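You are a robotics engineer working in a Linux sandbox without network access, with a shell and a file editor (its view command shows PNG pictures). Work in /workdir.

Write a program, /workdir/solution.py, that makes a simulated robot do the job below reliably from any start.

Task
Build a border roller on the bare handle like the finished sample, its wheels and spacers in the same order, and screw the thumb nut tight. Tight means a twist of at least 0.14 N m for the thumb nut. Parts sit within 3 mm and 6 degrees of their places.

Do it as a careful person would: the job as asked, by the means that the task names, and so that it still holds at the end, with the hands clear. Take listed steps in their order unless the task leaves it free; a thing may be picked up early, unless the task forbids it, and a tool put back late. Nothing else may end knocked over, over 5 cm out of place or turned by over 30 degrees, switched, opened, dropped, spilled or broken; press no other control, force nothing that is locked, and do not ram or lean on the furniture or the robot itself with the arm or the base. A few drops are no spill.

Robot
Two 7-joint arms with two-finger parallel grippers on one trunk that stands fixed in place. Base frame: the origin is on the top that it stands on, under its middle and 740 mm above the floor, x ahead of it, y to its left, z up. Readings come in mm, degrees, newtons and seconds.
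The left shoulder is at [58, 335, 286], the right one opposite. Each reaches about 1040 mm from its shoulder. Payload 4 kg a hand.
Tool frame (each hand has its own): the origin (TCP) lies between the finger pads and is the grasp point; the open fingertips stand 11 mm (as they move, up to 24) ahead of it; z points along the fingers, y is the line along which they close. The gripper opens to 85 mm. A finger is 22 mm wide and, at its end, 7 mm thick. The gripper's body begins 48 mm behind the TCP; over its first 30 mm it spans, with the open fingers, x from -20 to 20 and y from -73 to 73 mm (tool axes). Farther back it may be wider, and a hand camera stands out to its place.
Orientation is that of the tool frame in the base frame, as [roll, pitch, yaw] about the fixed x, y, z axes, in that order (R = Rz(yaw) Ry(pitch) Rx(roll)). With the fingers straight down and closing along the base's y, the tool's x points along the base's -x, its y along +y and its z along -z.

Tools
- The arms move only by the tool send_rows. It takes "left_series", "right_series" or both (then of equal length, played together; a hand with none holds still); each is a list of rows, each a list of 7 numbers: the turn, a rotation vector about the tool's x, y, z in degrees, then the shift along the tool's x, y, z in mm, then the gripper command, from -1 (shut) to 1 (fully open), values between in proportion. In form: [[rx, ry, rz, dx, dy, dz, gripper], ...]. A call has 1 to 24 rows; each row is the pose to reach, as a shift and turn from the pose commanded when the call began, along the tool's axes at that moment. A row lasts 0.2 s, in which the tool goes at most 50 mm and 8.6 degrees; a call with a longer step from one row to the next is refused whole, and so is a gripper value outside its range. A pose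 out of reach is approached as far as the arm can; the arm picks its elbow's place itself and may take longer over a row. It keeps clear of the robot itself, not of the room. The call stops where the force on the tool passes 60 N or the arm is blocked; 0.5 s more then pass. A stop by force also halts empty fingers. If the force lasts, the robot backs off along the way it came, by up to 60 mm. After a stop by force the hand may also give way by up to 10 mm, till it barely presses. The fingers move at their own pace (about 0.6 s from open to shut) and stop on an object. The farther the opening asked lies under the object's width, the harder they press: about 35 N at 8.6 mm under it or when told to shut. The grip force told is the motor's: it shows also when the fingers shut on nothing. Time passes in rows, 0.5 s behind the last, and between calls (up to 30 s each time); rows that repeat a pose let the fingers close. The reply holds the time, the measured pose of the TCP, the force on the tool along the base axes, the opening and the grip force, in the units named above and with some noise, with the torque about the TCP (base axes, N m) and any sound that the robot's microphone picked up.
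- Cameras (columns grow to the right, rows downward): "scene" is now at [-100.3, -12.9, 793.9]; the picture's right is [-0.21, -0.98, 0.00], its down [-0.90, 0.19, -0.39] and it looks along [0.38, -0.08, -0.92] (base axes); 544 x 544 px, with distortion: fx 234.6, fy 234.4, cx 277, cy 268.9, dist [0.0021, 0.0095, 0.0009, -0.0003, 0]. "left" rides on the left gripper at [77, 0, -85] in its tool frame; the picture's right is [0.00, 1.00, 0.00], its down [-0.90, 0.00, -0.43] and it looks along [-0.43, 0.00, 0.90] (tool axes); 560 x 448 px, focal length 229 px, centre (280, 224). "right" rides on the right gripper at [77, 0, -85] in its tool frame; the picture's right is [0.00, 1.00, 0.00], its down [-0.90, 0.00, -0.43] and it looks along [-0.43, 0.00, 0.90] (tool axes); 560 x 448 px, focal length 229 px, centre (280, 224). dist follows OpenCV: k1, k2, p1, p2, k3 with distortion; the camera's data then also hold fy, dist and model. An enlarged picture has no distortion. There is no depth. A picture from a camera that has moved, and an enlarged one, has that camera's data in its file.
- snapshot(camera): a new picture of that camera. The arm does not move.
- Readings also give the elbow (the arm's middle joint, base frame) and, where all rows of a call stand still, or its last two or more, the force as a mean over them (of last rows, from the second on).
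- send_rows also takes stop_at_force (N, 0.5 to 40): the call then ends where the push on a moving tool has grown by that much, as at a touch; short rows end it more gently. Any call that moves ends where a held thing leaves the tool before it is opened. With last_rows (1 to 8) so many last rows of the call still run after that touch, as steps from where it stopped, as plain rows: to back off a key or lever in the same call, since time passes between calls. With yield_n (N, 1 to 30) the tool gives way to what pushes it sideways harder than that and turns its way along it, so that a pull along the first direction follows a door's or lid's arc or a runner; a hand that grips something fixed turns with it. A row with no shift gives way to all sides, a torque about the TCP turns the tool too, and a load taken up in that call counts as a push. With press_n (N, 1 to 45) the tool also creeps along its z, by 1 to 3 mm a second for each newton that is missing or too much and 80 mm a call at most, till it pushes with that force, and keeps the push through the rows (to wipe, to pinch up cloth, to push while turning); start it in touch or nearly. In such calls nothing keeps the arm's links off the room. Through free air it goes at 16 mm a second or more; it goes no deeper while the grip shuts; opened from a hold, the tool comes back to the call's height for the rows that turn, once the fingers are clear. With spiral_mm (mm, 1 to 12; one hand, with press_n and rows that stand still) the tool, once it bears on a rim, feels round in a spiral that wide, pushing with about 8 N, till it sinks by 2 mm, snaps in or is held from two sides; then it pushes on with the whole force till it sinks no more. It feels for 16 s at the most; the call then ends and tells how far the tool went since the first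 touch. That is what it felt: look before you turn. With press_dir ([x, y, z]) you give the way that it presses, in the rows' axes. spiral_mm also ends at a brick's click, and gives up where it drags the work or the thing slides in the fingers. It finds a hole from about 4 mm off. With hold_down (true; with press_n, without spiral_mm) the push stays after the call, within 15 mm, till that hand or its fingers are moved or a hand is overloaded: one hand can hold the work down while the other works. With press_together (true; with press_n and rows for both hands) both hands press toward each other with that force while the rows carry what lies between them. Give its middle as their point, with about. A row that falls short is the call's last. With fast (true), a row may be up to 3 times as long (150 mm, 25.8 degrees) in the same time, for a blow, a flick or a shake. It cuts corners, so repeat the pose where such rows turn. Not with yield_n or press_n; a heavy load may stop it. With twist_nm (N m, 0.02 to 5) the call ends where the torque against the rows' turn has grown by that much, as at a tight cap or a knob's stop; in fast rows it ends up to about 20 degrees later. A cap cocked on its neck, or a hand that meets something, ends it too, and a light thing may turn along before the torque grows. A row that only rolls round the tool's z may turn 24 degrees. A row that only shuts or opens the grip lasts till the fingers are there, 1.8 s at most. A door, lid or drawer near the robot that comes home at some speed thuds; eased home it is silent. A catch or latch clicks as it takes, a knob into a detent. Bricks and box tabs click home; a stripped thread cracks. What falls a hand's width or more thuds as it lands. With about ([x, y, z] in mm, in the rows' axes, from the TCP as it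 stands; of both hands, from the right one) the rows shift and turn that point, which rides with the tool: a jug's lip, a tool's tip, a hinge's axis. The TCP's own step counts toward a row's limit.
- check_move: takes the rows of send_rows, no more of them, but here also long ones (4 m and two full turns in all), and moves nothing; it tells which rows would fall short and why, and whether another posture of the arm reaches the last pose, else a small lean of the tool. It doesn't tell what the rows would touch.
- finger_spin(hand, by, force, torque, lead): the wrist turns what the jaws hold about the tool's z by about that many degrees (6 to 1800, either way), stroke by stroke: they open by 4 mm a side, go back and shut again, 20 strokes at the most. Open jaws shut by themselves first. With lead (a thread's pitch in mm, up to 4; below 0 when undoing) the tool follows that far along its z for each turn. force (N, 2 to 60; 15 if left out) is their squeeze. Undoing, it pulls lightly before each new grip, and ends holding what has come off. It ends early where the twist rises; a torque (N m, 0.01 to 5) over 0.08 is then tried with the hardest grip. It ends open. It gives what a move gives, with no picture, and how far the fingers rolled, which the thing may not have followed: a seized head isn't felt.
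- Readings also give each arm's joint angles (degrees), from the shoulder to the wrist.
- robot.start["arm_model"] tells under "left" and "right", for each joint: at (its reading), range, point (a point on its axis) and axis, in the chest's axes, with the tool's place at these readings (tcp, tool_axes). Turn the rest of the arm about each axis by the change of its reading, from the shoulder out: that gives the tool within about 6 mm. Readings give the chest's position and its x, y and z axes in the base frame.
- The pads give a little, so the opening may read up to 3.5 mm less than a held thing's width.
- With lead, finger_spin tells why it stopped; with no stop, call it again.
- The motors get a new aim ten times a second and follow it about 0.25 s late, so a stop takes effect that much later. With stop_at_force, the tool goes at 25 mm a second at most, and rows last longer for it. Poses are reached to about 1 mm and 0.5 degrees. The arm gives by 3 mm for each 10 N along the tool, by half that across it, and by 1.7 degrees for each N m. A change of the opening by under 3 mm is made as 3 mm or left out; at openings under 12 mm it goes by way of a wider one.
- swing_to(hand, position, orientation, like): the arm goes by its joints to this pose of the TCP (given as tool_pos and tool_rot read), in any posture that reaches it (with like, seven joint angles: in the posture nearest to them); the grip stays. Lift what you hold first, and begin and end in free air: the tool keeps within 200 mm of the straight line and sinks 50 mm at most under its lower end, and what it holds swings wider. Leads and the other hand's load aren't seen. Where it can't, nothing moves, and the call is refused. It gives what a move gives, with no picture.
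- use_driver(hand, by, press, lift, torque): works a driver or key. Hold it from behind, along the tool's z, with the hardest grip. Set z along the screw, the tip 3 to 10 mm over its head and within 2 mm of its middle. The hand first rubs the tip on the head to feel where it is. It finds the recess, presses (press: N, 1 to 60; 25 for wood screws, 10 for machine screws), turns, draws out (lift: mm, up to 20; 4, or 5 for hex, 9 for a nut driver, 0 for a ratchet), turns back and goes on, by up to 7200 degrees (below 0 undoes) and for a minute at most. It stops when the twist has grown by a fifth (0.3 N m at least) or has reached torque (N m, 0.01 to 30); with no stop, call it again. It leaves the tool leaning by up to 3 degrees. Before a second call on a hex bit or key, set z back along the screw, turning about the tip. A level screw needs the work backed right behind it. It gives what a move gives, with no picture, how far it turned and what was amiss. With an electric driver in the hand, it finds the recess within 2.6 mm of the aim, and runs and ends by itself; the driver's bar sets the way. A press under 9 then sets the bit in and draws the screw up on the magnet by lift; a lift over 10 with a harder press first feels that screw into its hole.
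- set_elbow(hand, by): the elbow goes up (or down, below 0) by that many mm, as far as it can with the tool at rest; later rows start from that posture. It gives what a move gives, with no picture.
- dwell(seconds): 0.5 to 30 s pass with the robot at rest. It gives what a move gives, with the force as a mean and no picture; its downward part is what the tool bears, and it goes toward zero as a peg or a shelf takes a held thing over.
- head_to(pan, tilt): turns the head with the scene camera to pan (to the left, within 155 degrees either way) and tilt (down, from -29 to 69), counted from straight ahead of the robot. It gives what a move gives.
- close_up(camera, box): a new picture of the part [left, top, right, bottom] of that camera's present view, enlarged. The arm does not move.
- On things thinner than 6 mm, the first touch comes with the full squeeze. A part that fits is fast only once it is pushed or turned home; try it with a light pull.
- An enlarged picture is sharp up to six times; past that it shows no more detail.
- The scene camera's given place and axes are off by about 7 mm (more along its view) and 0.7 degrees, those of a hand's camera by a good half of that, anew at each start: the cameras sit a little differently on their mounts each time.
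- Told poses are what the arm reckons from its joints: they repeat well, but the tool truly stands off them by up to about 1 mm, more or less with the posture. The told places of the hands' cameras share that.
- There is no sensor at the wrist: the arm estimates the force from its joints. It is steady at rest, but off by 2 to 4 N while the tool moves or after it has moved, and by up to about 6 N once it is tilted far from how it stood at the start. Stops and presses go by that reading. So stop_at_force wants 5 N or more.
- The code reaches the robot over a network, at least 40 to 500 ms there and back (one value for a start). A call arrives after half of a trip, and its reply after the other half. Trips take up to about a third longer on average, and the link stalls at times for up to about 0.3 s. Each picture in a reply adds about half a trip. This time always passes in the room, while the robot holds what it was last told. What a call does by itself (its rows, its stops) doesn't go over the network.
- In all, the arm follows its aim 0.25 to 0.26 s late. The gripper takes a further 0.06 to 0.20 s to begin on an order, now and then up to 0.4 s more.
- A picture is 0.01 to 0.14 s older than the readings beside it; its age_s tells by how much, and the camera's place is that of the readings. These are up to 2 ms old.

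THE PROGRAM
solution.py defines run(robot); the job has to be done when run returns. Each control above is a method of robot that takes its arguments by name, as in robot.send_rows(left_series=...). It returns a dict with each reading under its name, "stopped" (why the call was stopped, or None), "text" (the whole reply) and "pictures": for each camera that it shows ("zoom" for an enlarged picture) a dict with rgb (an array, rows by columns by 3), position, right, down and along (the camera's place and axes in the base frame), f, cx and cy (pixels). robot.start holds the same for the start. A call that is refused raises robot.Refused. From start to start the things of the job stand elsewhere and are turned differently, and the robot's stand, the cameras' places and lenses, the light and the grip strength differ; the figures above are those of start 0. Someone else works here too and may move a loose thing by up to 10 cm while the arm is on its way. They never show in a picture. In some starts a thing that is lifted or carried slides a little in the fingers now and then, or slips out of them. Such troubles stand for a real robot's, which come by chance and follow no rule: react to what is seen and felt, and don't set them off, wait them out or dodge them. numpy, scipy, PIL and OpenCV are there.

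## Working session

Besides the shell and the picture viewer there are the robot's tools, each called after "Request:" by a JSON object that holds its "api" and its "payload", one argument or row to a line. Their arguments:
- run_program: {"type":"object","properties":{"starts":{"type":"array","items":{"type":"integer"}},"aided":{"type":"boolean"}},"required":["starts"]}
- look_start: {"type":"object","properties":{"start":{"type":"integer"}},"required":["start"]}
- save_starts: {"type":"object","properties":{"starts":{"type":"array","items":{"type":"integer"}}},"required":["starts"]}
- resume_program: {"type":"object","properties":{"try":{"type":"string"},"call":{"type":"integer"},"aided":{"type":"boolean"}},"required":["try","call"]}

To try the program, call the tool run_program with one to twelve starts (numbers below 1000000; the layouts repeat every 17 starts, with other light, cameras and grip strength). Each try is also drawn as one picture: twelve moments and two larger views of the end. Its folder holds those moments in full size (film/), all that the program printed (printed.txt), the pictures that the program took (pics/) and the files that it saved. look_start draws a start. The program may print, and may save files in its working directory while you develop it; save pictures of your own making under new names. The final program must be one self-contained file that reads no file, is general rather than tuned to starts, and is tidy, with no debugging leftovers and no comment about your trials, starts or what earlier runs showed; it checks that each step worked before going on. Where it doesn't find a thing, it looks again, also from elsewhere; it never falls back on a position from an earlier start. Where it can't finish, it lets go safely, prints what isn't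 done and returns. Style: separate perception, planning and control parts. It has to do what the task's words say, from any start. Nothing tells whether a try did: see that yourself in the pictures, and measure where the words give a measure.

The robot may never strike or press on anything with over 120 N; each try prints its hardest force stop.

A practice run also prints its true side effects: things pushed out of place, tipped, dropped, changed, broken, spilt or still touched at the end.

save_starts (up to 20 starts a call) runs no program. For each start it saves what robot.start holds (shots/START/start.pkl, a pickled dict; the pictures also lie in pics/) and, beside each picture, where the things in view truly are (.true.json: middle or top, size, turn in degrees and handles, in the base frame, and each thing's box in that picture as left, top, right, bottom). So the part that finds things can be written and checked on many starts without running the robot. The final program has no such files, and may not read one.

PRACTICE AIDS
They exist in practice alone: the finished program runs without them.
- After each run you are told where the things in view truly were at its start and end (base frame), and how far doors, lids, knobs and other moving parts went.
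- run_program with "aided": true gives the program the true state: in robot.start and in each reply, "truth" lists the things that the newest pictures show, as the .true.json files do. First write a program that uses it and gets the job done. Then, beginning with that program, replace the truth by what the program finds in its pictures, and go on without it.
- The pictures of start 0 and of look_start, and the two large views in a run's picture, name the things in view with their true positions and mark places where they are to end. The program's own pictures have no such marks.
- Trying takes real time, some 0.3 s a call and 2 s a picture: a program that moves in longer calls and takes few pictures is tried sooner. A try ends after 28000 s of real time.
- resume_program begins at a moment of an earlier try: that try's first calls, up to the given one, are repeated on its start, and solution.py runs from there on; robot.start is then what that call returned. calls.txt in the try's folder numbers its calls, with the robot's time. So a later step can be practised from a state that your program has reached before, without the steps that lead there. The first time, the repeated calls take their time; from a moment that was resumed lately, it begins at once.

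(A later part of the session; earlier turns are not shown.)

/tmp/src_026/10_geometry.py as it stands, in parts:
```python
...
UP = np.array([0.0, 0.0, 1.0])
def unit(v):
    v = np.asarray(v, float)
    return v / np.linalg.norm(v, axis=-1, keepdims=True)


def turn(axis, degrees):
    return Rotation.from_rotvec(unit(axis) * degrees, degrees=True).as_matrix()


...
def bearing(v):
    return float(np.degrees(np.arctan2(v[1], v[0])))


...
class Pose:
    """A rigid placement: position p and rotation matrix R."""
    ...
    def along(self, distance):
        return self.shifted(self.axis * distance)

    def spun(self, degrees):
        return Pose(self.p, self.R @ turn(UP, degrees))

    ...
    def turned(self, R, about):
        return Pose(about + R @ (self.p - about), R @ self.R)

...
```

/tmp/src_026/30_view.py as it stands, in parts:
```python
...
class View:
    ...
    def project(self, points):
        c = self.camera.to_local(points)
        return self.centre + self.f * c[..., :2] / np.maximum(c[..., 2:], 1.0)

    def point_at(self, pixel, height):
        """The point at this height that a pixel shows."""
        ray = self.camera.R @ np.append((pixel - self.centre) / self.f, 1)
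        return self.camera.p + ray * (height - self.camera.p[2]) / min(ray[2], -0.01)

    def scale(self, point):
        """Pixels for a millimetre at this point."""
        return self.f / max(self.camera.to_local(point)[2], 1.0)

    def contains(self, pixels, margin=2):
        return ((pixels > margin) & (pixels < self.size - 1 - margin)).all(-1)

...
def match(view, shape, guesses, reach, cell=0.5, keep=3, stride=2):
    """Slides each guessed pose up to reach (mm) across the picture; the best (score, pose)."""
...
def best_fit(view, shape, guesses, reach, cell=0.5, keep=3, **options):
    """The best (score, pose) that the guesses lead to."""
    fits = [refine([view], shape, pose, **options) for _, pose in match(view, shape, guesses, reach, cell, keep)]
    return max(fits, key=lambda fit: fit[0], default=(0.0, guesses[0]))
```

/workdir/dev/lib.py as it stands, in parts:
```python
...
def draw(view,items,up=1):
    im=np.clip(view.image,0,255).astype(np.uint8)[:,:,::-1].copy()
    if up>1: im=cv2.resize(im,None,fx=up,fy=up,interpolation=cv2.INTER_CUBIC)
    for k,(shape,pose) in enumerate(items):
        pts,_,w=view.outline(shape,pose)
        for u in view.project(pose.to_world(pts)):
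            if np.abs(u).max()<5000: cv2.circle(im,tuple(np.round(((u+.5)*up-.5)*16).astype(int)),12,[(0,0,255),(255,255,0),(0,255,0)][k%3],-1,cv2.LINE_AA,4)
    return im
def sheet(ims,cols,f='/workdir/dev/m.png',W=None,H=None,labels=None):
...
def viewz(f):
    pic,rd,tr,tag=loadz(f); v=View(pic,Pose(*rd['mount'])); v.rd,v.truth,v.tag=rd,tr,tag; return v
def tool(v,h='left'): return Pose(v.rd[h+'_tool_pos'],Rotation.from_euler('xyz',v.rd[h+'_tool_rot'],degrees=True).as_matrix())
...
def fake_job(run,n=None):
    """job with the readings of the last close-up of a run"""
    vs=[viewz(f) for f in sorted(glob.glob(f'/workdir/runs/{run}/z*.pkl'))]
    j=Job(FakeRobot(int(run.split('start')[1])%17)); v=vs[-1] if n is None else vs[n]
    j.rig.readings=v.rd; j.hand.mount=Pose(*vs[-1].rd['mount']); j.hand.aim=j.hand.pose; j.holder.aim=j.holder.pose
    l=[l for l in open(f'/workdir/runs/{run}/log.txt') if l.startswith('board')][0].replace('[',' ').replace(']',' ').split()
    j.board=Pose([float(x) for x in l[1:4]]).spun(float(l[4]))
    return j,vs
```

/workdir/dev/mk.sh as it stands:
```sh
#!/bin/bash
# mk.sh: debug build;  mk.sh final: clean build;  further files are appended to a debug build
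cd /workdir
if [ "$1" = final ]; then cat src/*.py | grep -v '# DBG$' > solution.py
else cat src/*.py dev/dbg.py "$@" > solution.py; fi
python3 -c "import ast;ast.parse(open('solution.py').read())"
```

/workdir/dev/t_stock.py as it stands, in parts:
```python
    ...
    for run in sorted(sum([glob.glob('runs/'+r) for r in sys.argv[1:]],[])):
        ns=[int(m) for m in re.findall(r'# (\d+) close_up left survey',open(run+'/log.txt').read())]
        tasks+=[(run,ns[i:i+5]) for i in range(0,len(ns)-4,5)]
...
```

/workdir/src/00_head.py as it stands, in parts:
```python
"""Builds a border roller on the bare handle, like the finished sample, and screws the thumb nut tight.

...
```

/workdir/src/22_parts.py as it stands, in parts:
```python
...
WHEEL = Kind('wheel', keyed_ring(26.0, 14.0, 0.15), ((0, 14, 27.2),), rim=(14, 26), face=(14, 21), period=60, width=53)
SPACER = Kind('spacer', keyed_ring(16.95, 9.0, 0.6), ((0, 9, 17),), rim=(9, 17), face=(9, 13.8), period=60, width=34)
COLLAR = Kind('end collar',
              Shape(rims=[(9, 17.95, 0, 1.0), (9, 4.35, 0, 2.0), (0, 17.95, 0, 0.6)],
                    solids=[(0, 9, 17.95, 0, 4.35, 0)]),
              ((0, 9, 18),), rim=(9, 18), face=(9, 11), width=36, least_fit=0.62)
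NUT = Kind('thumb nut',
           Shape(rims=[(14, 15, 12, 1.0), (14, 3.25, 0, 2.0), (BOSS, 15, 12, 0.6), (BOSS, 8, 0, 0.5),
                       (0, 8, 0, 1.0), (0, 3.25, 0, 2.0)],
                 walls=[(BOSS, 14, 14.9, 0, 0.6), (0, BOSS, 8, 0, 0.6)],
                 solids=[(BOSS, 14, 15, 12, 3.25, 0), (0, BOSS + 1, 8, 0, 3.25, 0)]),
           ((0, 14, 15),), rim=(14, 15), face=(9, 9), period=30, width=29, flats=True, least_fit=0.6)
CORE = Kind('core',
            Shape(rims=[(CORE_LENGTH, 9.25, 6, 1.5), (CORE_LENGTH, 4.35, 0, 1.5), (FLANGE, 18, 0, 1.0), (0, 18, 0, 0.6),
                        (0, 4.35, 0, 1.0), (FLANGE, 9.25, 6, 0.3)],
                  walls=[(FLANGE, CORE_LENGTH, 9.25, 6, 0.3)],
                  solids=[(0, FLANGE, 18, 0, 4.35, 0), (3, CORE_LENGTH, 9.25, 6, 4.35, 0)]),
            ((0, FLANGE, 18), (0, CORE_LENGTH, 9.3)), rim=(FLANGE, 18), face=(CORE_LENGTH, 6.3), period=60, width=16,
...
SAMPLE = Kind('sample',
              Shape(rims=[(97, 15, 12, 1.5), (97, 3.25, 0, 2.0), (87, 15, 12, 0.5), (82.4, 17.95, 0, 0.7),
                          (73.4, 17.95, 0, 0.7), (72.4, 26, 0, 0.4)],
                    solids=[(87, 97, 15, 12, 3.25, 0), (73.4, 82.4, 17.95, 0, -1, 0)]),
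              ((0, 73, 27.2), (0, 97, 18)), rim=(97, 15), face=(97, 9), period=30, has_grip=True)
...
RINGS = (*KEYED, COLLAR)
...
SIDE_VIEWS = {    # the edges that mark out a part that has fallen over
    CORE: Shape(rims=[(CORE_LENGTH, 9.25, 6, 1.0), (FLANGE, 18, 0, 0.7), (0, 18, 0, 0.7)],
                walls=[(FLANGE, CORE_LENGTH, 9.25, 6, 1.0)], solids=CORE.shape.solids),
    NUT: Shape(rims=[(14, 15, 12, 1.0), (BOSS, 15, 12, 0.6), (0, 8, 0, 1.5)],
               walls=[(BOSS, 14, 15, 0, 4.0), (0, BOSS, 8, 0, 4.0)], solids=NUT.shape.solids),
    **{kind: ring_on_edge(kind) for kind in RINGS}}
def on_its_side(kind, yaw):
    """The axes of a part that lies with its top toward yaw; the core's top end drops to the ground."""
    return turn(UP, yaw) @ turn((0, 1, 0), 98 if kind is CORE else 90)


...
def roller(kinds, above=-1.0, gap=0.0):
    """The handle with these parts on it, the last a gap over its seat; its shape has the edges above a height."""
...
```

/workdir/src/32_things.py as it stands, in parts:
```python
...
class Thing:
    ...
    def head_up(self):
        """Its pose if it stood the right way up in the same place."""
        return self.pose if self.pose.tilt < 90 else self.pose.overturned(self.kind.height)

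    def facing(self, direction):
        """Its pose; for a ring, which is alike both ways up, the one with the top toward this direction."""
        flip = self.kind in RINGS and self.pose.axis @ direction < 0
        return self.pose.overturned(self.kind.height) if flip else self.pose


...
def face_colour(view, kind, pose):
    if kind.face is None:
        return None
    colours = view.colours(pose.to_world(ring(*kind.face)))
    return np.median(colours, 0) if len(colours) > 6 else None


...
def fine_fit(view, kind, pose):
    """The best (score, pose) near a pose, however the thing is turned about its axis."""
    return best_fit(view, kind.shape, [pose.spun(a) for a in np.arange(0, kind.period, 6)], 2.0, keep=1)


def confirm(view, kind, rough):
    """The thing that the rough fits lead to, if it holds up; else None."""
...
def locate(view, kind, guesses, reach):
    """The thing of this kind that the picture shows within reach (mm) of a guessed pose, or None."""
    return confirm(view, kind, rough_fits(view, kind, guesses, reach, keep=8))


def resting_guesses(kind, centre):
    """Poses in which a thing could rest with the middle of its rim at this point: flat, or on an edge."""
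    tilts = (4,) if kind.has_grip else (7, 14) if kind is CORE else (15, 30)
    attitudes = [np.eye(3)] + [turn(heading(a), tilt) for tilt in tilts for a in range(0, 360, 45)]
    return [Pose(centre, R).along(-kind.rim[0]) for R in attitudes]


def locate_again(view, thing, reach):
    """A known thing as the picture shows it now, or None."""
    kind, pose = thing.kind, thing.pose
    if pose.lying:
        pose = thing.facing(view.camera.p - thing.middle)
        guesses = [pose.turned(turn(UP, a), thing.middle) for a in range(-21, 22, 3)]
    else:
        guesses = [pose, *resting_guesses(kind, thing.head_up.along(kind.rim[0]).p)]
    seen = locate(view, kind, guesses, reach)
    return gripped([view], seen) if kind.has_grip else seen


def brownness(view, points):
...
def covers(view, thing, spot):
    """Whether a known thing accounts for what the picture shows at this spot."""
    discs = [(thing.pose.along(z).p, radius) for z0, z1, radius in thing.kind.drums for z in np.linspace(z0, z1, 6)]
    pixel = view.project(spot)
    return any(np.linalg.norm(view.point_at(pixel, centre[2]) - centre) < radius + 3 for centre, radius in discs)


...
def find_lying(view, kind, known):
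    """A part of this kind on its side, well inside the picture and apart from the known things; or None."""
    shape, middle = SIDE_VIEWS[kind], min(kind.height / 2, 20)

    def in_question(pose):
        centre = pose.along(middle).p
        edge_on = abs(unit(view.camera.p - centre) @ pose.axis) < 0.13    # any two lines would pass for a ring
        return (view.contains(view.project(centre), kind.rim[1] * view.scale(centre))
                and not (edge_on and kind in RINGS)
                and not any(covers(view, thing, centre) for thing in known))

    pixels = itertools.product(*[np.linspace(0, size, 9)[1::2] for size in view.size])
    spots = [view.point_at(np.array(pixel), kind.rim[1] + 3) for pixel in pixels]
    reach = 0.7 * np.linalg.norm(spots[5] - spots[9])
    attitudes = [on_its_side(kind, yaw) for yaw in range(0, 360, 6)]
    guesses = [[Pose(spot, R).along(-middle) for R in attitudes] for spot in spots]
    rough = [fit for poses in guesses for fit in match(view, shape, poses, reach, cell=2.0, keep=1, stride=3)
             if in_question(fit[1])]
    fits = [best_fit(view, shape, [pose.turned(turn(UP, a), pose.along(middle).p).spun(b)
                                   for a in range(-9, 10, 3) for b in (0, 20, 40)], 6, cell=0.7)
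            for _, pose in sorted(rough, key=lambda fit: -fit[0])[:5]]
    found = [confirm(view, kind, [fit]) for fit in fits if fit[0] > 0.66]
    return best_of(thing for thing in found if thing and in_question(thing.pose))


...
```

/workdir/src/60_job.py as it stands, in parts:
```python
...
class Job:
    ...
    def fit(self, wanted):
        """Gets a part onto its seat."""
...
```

View /workdir/dev/m.png

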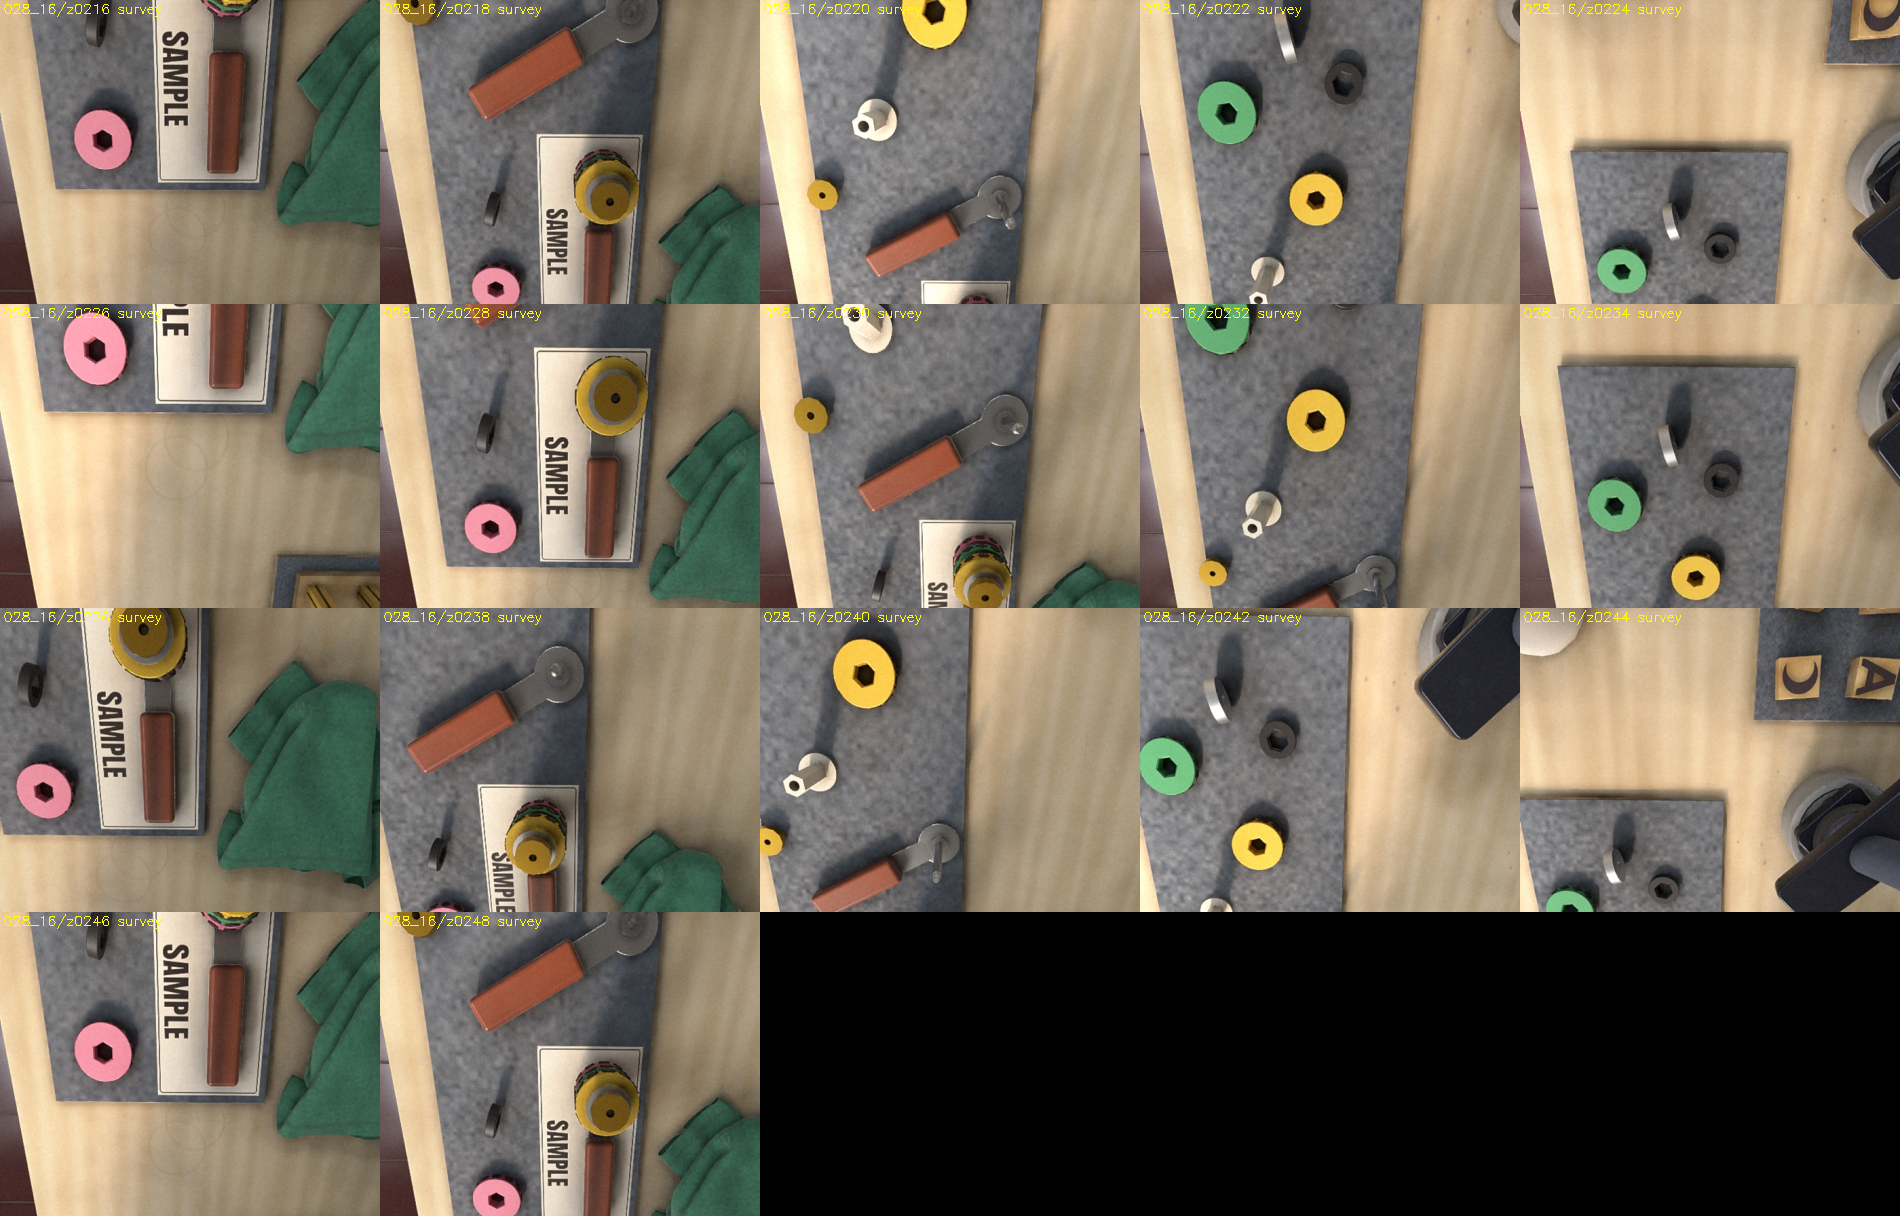

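```bash
cd /workdir && cat > /tmp/e1.py <<'E'
exec(open('/workdir/dev/lib.py').read())
kind=COLLAR
board=Pose([364.32,62.64,0]).spun(44.94)
ims=[];lb=[]
for i in (222,224,234,242,244):
    v=viewz(f'runs/028_start16/z{i:04d}.pkl'); v.board=board
    t=[x for x in v.truth if 'collar' in x['name']] if v.truth else None
    c=np.array([173.2,-149.3,26]); shape=SIDE_VIEWS[kind]
    g=[Pose(c,on_its_side(kind,y)).along(-4.5) for y in range(0,360,3)]
    s,p=best_fit(v,shape,g,15,cell=0.7)
    g2=[Pose(c,on_its_side(kind,y)).along(-4.5) for y in range(0,360,6)]
    r=match(v,shape,g2,15,cell=2.0,keep=1,stride=3)
    f=fine_fit(v,kind,p); th=confirm(v,kind,[(s,p)])
    print(i,t and t[0].get('middle'),'rough',round(r[0][0],2),'side',round(s,2),p.along(4.5).p,round(p.tilt),'edge',round(abs(unit(v.camera.p-c)@p.axis),2),'fine',round(f[0],2),face_colour(v,kind,Thing(kind,f[1]).facing(v.camera.p-c)),th and th.score, find_lying(v,kind,[]) is not None)
    u=v.project(c).astype(int); im=draw(v,[(shape,p)]); ims.append(im[max(0,u[1]-100):u[1]+100,max(0,u[0]-100):u[0]+100]); lb.append(i)
sheet([cv2.resize(i,None,fx=1.6,fy=1.6) for i in ims],5,labels=lb)
E
python3 /tmp/e1.py
```

```text
222 None rough 0.28 side 0.55 [ 180.37 -137.42   26.44] 93 edge 0.02 fine 0.85 [83.  77.  65.5] 0.8472469637279307 False
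224 None rough 0.29 side 0.45 [ 181.72 -133.54   27.9 ] 89 edge 0.14 fine 0.51 [47.  48.5 47.5] None False
234 None rough 0.23 side 0.4 [ 169.94 -139.08   25.73] 90 edge 0.04 fine 0.27 [50.5 55.5 59. ] None False
242 None rough 0.25 side 0.34 [ 186.53 -152.53   26.5 ] 90 edge 0.02 fine 0.31 [129.5 126.  128. ] None False
244 None rough 0.28 side 0.42 [ 183.66 -153.81   27.61] 90 edge 0.34 fine 0.29 [120.5 117.  117.5] None False
```

View /workdir/dev/m.png

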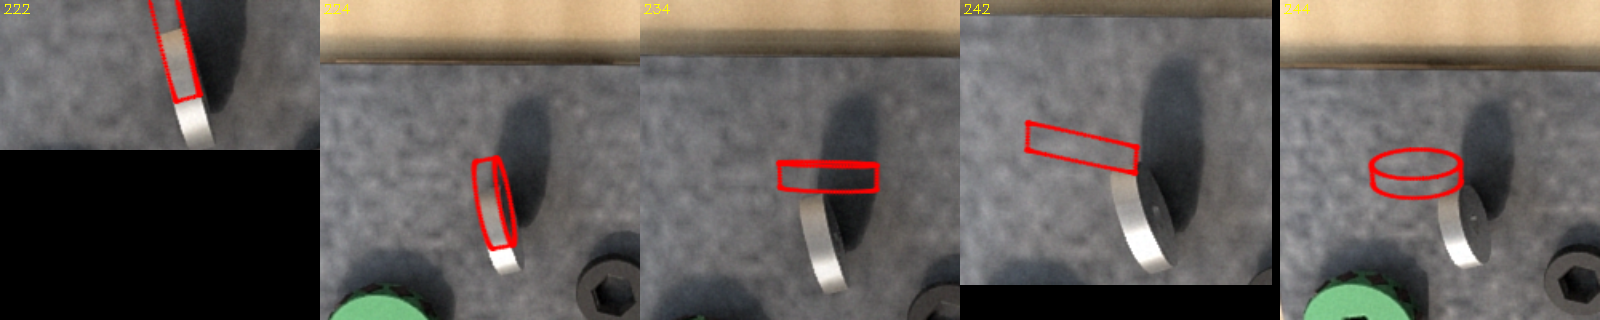

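```bash
cd /workdir && sed -i 's/c=np.array(\[173.2,-149.3,26\])/c=np.array([193.,-125.,26])/' /tmp/e1.py && python3 /tmp/e1.py
```

```text
222 None rough 0.3 side 0.8 [ 188.68 -123.33   26.6 ] 93 edge 0.04 fine 0.83 [90.5 89.  86.5] 0.8341012810834295 False
224 None rough 0.31 side 0.67 [ 188.42 -123.18   26.23] 91 edge 0.19 fine 0.76 [63.  62.5 62. ] 0.7646318114263428 False
234 None rough 0.3 side 0.67 [ 188.41 -123.03   25.27] 91 edge 0.15 fine 0.73 [44.5 45.5 44.5] None False
242 None rough 0.3 side 0.63 [ 188.47 -122.71   25.17] 90 edge 0.27 fine 0.8 [59.  58.5 58. ] 0.7971446288083017 False
244 None rough 0.32 side 0.66 [ 188.35 -123.42   26.74] 90 edge 0.34 fine 0.81 [70.  69.5 68.5] 0.8074672517397868 False
```

View /workdir/dev/m.png

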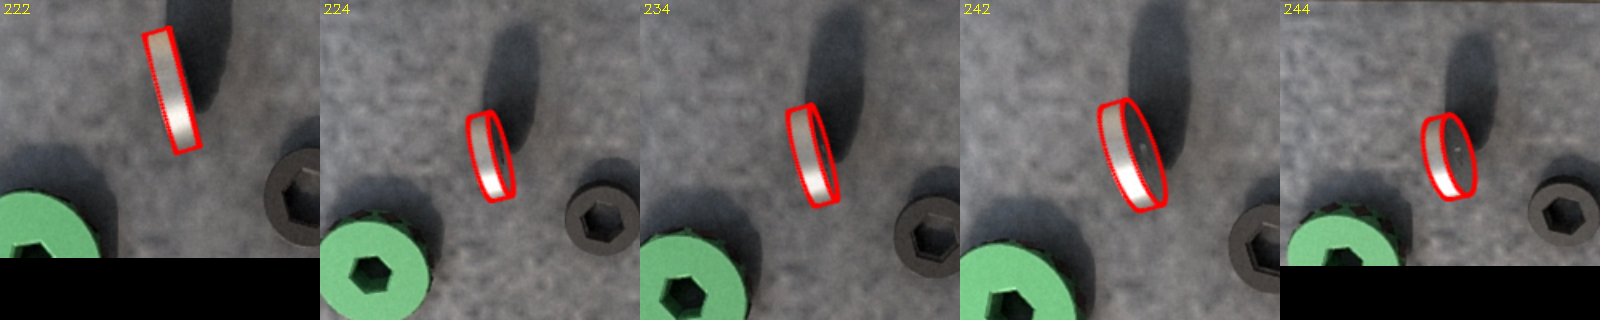

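```bash
cd /workdir && nproc && cat > /tmp/n9.py <<'E'
exec(open('/workdir/dev/lib.py').read())
import re,multiprocessing as mp
def log(*a): pass
K={'core':CORE,'wheel':WHEEL,'spacer':SPACER,'end collar':COLLAR,'thumb nut':NUT,'sample':SAMPLE,'handle':roller([CORE,WHEEL,SPACER,WHEEL])}
def fl(view, kind, known, cell):
    shape, middle = SIDE_VIEWS[kind], min(kind.height / 2, 20)
    def in_question(pose):
        centre = pose.along(middle).p
        edge_on = abs(unit(view.camera.p - centre) @ pose.axis) < 0.13
        return (view.contains(view.project(centre), kind.rim[1] * view.scale(centre))
                and not (edge_on and kind in RINGS)
                and not any(covers(view, thing, centre) for thing in known))
    pixels = itertools.product(*[np.linspace(0, size, 9)[1::2] for size in view.size])
    spots = [view.point_at(np.array(pixel), kind.rim[1] + 3) for pixel in pixels]
    reach = 0.7 * np.linalg.norm(spots[5] - spots[9])
    attitudes = [on_its_side(kind, yaw) for yaw in range(0, 180, 6)]
    guesses = [[Pose(spot, R).along(-middle) for R in attitudes] for spot in spots]
    rough = [fit for poses in guesses for fit in match(view, shape, poses, reach, cell=cell, keep=1, stride=3)
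             if in_question(fit[1])]
    fits = [best_fit(view, shape, [pose.turned(turn(UP, a), pose.along(middle).p).spun(b)
                                   for a in range(-9, 10, 3) for b in (0,)], 6, cell=0.7)
            for _, pose in sorted(rough, key=lambda fit: -fit[0])[:5]]
    found = [(fit[0],confirm(view, kind, [fit])) for fit in fits if fit[0] > 0.5]
    return [(s,t) for s,t in found if t and in_question(t.pose)]
def one(a):
    run,ids,st,kinds=a
    l=[l for l in open(f'runs/{run}/log.txt') if l.startswith('board')][0].replace('[',' ').replace(']',' ').split()
    board=Pose([float(x) for x in l[1:4]]).spun(float(l[4]))
    known=[]
    for n,p,t,y in re.findall(r'   ([a-z ]+) [\d.]+ \[(.*?)\] t(\d+) y(-?\d+)',st):
        k=K[n]
        if not 60<int(t)<120 or k not in RINGS: known.append(Thing(k,Pose(np.array(p.split(),float)).spun(float(y)).along(-k.height/2)))
    out=[]
    for i in ids:
        v=viewz(f'runs/{run}/z{int(i):04d}.pkl'); v.board=board
        for kind in kinds:
          for cell in (2.0,1.2):
            t0=time.process_time()
            r=fl(v,kind,known,cell)
            for s0,s in sorted(r,key=lambda x:-x[0])[:1]: out.append((f'{run[4:]} {i} c{cell} {kind.name} side {s0:.2f} fine {s.score:.2f} {s.middle.round()} {s.pose.tilt:.0f} {time.process_time()-t0:.1f}s',None))
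    return out
T=[]
for run in sorted(glob.glob('runs/028_*')):
    parts=open(f'{run}/log.txt').read().split('stock \n'); seen=set()
    for k in range(len(parts)-1,1,-1):
        ids=re.findall(r'# (\d+) close_up left survey',parts[k-1])[-5:]
        if not ids: continue
        kind=K[re.findall(r'ON EDGE ([a-z ]+) \[',''.join(parts[:k]))[-1]]
        key=(kind,)+tuple((tool(viewz(f'{run}/z{int(ids[-1]):04d}.pkl')).p[:2]/20).round())
        if key not in seen: seen.add(key); T.append((run[5:],ids,parts[k].split('\n#')[0],[kind]))
print(len(T))
with mp.Pool(2) as p: R=sum(p.map(one,T),[])
for l,_ in R: print(l)
E
time python3 /tmp/n9.py; grep "ON EDGE" runs/028*/log.txt
```

```text
2
13
runs/028_start16/log.txt:ON EDGE wheel [268.83  30.92  33.98] 90.0
runs/028_start16/log.txt:ON EDGE spacer [534.13 168.54  24.94] 90.0
runs/028_start16/log.txt:ON EDGE end collar [ 173.19 -149.3    25.98] 90.0
runs/028_start2/log.txt:ON EDGE wheel [380.63  13.68  33.98] 90.0
runs/028_start2/log.txt:ON EDGE end collar [ 211.26 -177.53   26.05] 90.0multiprocessing.pool.RemoteTraceback: 
"""
Traceback (most recent call last):
  File "/tmp/n9.py", line 39, in one
    r=fl(v,kind,known,cell)
  File "/tmp/n9.py", line 6, in fl
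    shape, middle = SIDE_VIEWS[kind], min(kind.height / 2, 20)
                    ~~~~~~~~~~^^^^^^
KeyError: Kind(name='end collar', shape=<__main__.Shape object at 0x7fa1de143c50>, drums=((0, 9, 18),), rim=(9, 18), face=(9, 11), period=1, width=36, flats=False, has_grip=False, least_fit=0.62)
"""

The above exception was the direct cause of the following exception:

Traceback (most recent call last):
  File "/tmp/n9.py", line 52, in <module>
    with mp.Pool(2) as p: R=sum(p.map(one,T),[])
                                ~~~~~^^^^^^^
KeyError: Kind(name='end collar', shape=<__main__.Shape object at 0x7fa1de143b90>, drums=((0, 9, 18),), rim=(9, 18), face=(9, 11), period=1, width=36, flats=False, has_grip=False, least_fit=0.62)

real	0m0.689s
user	0m0.832s
sys	0m0.055s
```

```bash
cd /workdir && sed -i 's/for kind in kinds:/for kind in [K[n] for n in kinds]:/; s/\[0\],\[kind\]))/[0],[kind.name]))/' /tmp/n9.py && time python3 /tmp/n9.py
```

```text
13
start16 324 c1.2 end collar side 0.63 fine 0.73 [ 191. -123.   22.] 90 0.5s
start16 304 c1.2 end collar side 0.70 fine 0.66 [ 190. -123.   22.] 90 0.5s
start16 185 c2.0 spacer side 0.84 fine 0.63 [538. 169.  19.] 89 0.6s
start16 187 c2.0 spacer side 0.77 fine 0.65 [540. 171.  19.] 89 0.5s
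start16 187 c1.2 spacer side 0.77 fine 0.65 [540. 171.  19.] 89 0.5s
start16 177 c1.2 spacer side 0.83 fine 0.66 [538. 170.  19.] 90 0.5s
start16 49 c2.0 wheel side 0.73 fine 0.71 [274.  33.  28.] 88 0.6s
start16 49 c1.2 wheel side 0.72 fine 0.71 [274.  32.  31.] 87 0.6s
start2 210 c2.0 end collar side 0.72 fine 0.79 [ 211. -178.   24.] 90 0.4s
start2 210 c1.2 end collar side 0.72 fine 0.79 [ 211. -178.   24.] 90 0.5s
start2 136 c2.0 wheel side 0.52 fine 0.43 [526. 330.  23.] 84 0.4s
start2 138 c2.0 wheel side 0.74 fine 0.62 [380.  13.  33.] 91 0.7s
start2 138 c1.2 wheel side 0.74 fine 0.62 [380.  13.  33.] 91 0.5s
start2 103 c2.0 wheel side 0.54 fine 0.50 [530. 330.  29.] 92 0.7s
start2 95 c2.0 wheel side 0.52 fine 0.44 [527. 330.  24.] 90 0.4s
start2 95 c1.2 wheel side 0.52 fine 0.51 [529. 326.  32.] 93 0.4s
real	0m31.843s
user	1m0.340s
sys	0m0.669s
```

```bash
cd /workdir && cp -r src /tmp/src_028 && python3 - <<'E'
import re
p='src/32_things.py'; s=open(p).read()
s=s.replace("""        guesses = [pose.turned(turn(UP, a), thing.middle) for a in range(-21, 22, 3)]
    else:
        guesses = [pose, *resting_guesses(kind, thing.head_up.along(kind.rim[0]).p)]
    seen = locate(view, kind, guesses, reach)
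""","""        guesses = [pose.turned(turn(UP, a), thing.middle) for a in range(-21, 22, 3)]
        if kind in RINGS:    # seen edge on, only its outline tells where it ends
            guesses, reach = [best_fit(view, SIDE_VIEWS[kind], guesses, reach, cell=0.7)[1]], 2
    else:
        guesses = [pose, *resting_guesses(kind, thing.head_up.along(kind.rim[0]).p)]
    seen = locate(view, kind, guesses, reach)
""")
s=s.replace("""    shape, middle = SIDE_VIEWS[kind], min(kind.height / 2, 20)
""","""    shape, middle, cell = SIDE_VIEWS[kind], min(kind.height / 2, 20), 1.2 if kind in RINGS else 2.0
""")
s=s.replace("match(view, shape, poses, reach, cell=2.0, keep=1, stride=3)","match(view, shape, poses, reach, cell, keep=1, stride=3)")
s=s.replace("for fit in fits if fit[0] > 0.66]","for fit in fits if fit[0] > (0.62 if kind in RINGS else 0.66)]")
open(p,'w').write(s)
E
cat > /tmp/e2.py <<'E'
exec(open('/workdir/dev/lib.py').read())
for run,i,kind,c,y in (('028_start16',122,SPACER,[538.2,169.9,19.3],-151),('028_start16',147,SPACER,[537.2,168.4,20.3],30),('028_start16',195,SPACER,[538.4,168.6,18.9],31),
   ('028_start16',124,SPACER,[538.2,169.9,25],-151),('028_start16',151,SPACER,[538.2,169.9,25],30),('028_start2',144,WHEEL,[379.7,13.4,33],-178),('028_start2',146,WHEEL,[379.7,13.4,33],-178)):
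    v=viewz(f'runs/{run}/z{i:04d}.pkl')
    t=Thing(kind,Pose(c,on_its_side(kind,y)).along(-kind.height/2))
    s=locate_again(v,t,20); print(i,s and (round(s.score,2),s.middle,round(s.pose.tilt,1),round(bearing(s.pose.axis),1),s.colour))
E
python3 /tmp/e2.py; time python3 /tmp/n8.py
```

```text
122 None
147 None
195 None
124 None
151 None
144 None
146 None
28
start13 618 spacer 0.71 [207.  62.  16.] 89
start13 574 spacer 0.72 [207.  62.  16.] 89
real	2m42.004s
user	4m38.382s
sys	0m1.637s
```

```bash
cd /workdir && sed -i 's/on_its_side(kind,y)/on_its_side(kind,119 if kind is SPACER else 90)/' /tmp/e2.py && python3 /tmp/e2.py
```

```text
122 (0.73, array([537.29, 169.84,  23.54]), 89.9, 120.3, array([58. , 54. , 50.5], dtype=float32))
147 (0.76, array([535.29, 168.78,  24.31]), 89.6, 119.9, array([54.5, 52.5, 51. ], dtype=float32))
195 (0.76, array([537.33, 170.06,  24.17]), 89.5, 120.0, array([55. , 51.5, 49. ], dtype=float32))
124 (0.77, array([538.47, 169.57,  25.45]), 89.8, -60.1, array([34. , 30.5, 27.5], dtype=float32))
151 (0.72, array([538.  , 169.66,  25.37]), 90.2, -59.8, array([59., 56., 53.], dtype=float32))
144 (0.79, array([378.72,  13.45,  33.12]), 89.9, 90.1, array([105.,  89.,  33.], dtype=float32))
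146 (0.78, array([379.15,  13.31,  32.81]), 89.9, 90.1, array([91. , 77.5, 26. ], dtype=float32))
```

View /workdir/dev/m.png

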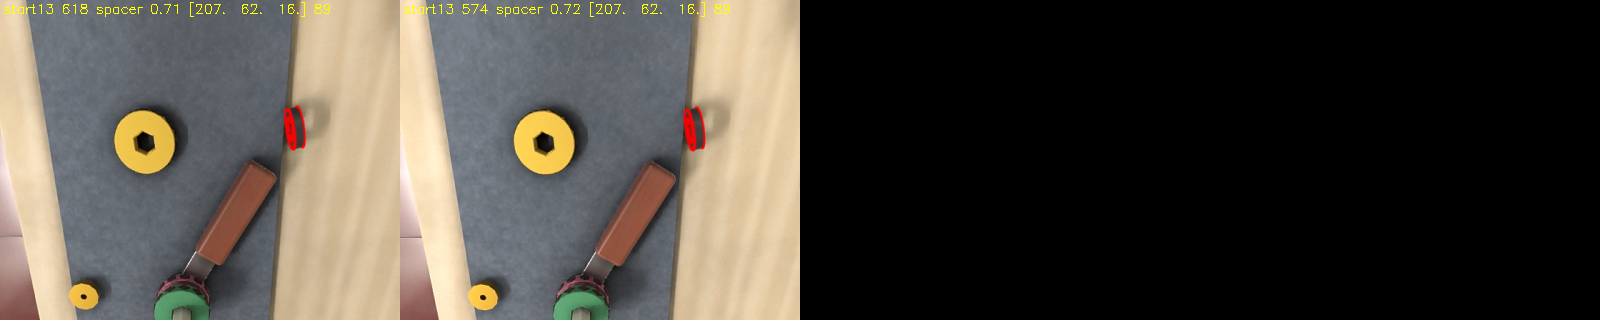

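```bash
cd /workdir && dev/mk.sh && cp -r src /tmp/src_029 && tail -45 solution.py | head -60
```

```text
        with suppress(*SETBACKS):
            self.free_hands()
        with suppress(*SETBACKS):
            if self.hand.has_load:
                self.hand.lower_and_let_go()
            self.hand.travel(BUILDER_REST)
        with suppress(*SETBACKS):
            self.release_handle()


def run(robot):
    job = Job(robot)
    try:
        job.build()
        print('The roller is built like the sample, and its thumb nut is tight.')
    except SETBACKS as trouble:
        parts = ', '.join(part.kind.name for part in job.to_fit) or 'all parts'
        print(f'Giving up: {trouble}. Not done: fitting {parts}; tightening the thumb nut.')
    finally:
        job.withdraw()

import pickle as _pk, time as _tm
def _pack(pic):
    d=dict(pic); d['rgb']=cv2.imencode('.png',np.ascontiguousarray(pic['rgb'][:,:,::-1]))[1]; return d
_LOG=open('log.txt','w'); np.set_printoptions(precision=2,suppress=True,linewidth=200,legacy='1.25')
def log(*a):
    print(*[np.round(x,2) if isinstance(x,(np.ndarray,float)) else x for x in a],file=_LOG,flush=True)
_call=Rig.call
_N=[0]
def _dcall(self,control,**k):
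    _N[0]+=1
    try: r=_call(self,control,**k)
    except Trouble as e:
        log('#',_N[0],control,'REFUSED',e); raise
    h=k.get('hand') or ('right' if 'right_series' in k else 'left')
    if control=='close_up':
        _pk.dump((_pack(r['pictures']['zoom']),dict({a:b for a,b in self.readings.items() if a not in('pictures','text','arm_model')},mount=(self.left.mount.p,self.left.mount.R)),r.get('truth'),getattr(self,'tag','')),open('z%04d.pkl'%_N[0],'wb'))
        log('#',_N[0],'close_up',k['camera'],getattr(self,'tag',''))
    elif control=='check_move':
        if 'short' in r['text']: log('#',_N[0],r['text'])
    elif h+'_tool_pos' in r:
        extra=[l for l in r['text'].split('\n') if not l.startswith(('left_','right_','chest','head pan','time_s','left joints','right joints'))]
        log('#',_N[0],r['time_s'],control,h,{a:b for a,b in k.items() if not a.endswith('series') and a not in('hand','position','orientation','like')} or '',r[h+'_tool_pos'],r[h+'_tool_rot'],'F',r[h+'_contact_force'],'T',r[h+'_torque'],'w',r[h+'_grip_width'],r[h+'_grasp_force'],'q',[round(x) for x in r[h+'_joint angles']],' | '.join(extra))
    return r
Rig.call=_dcall
```

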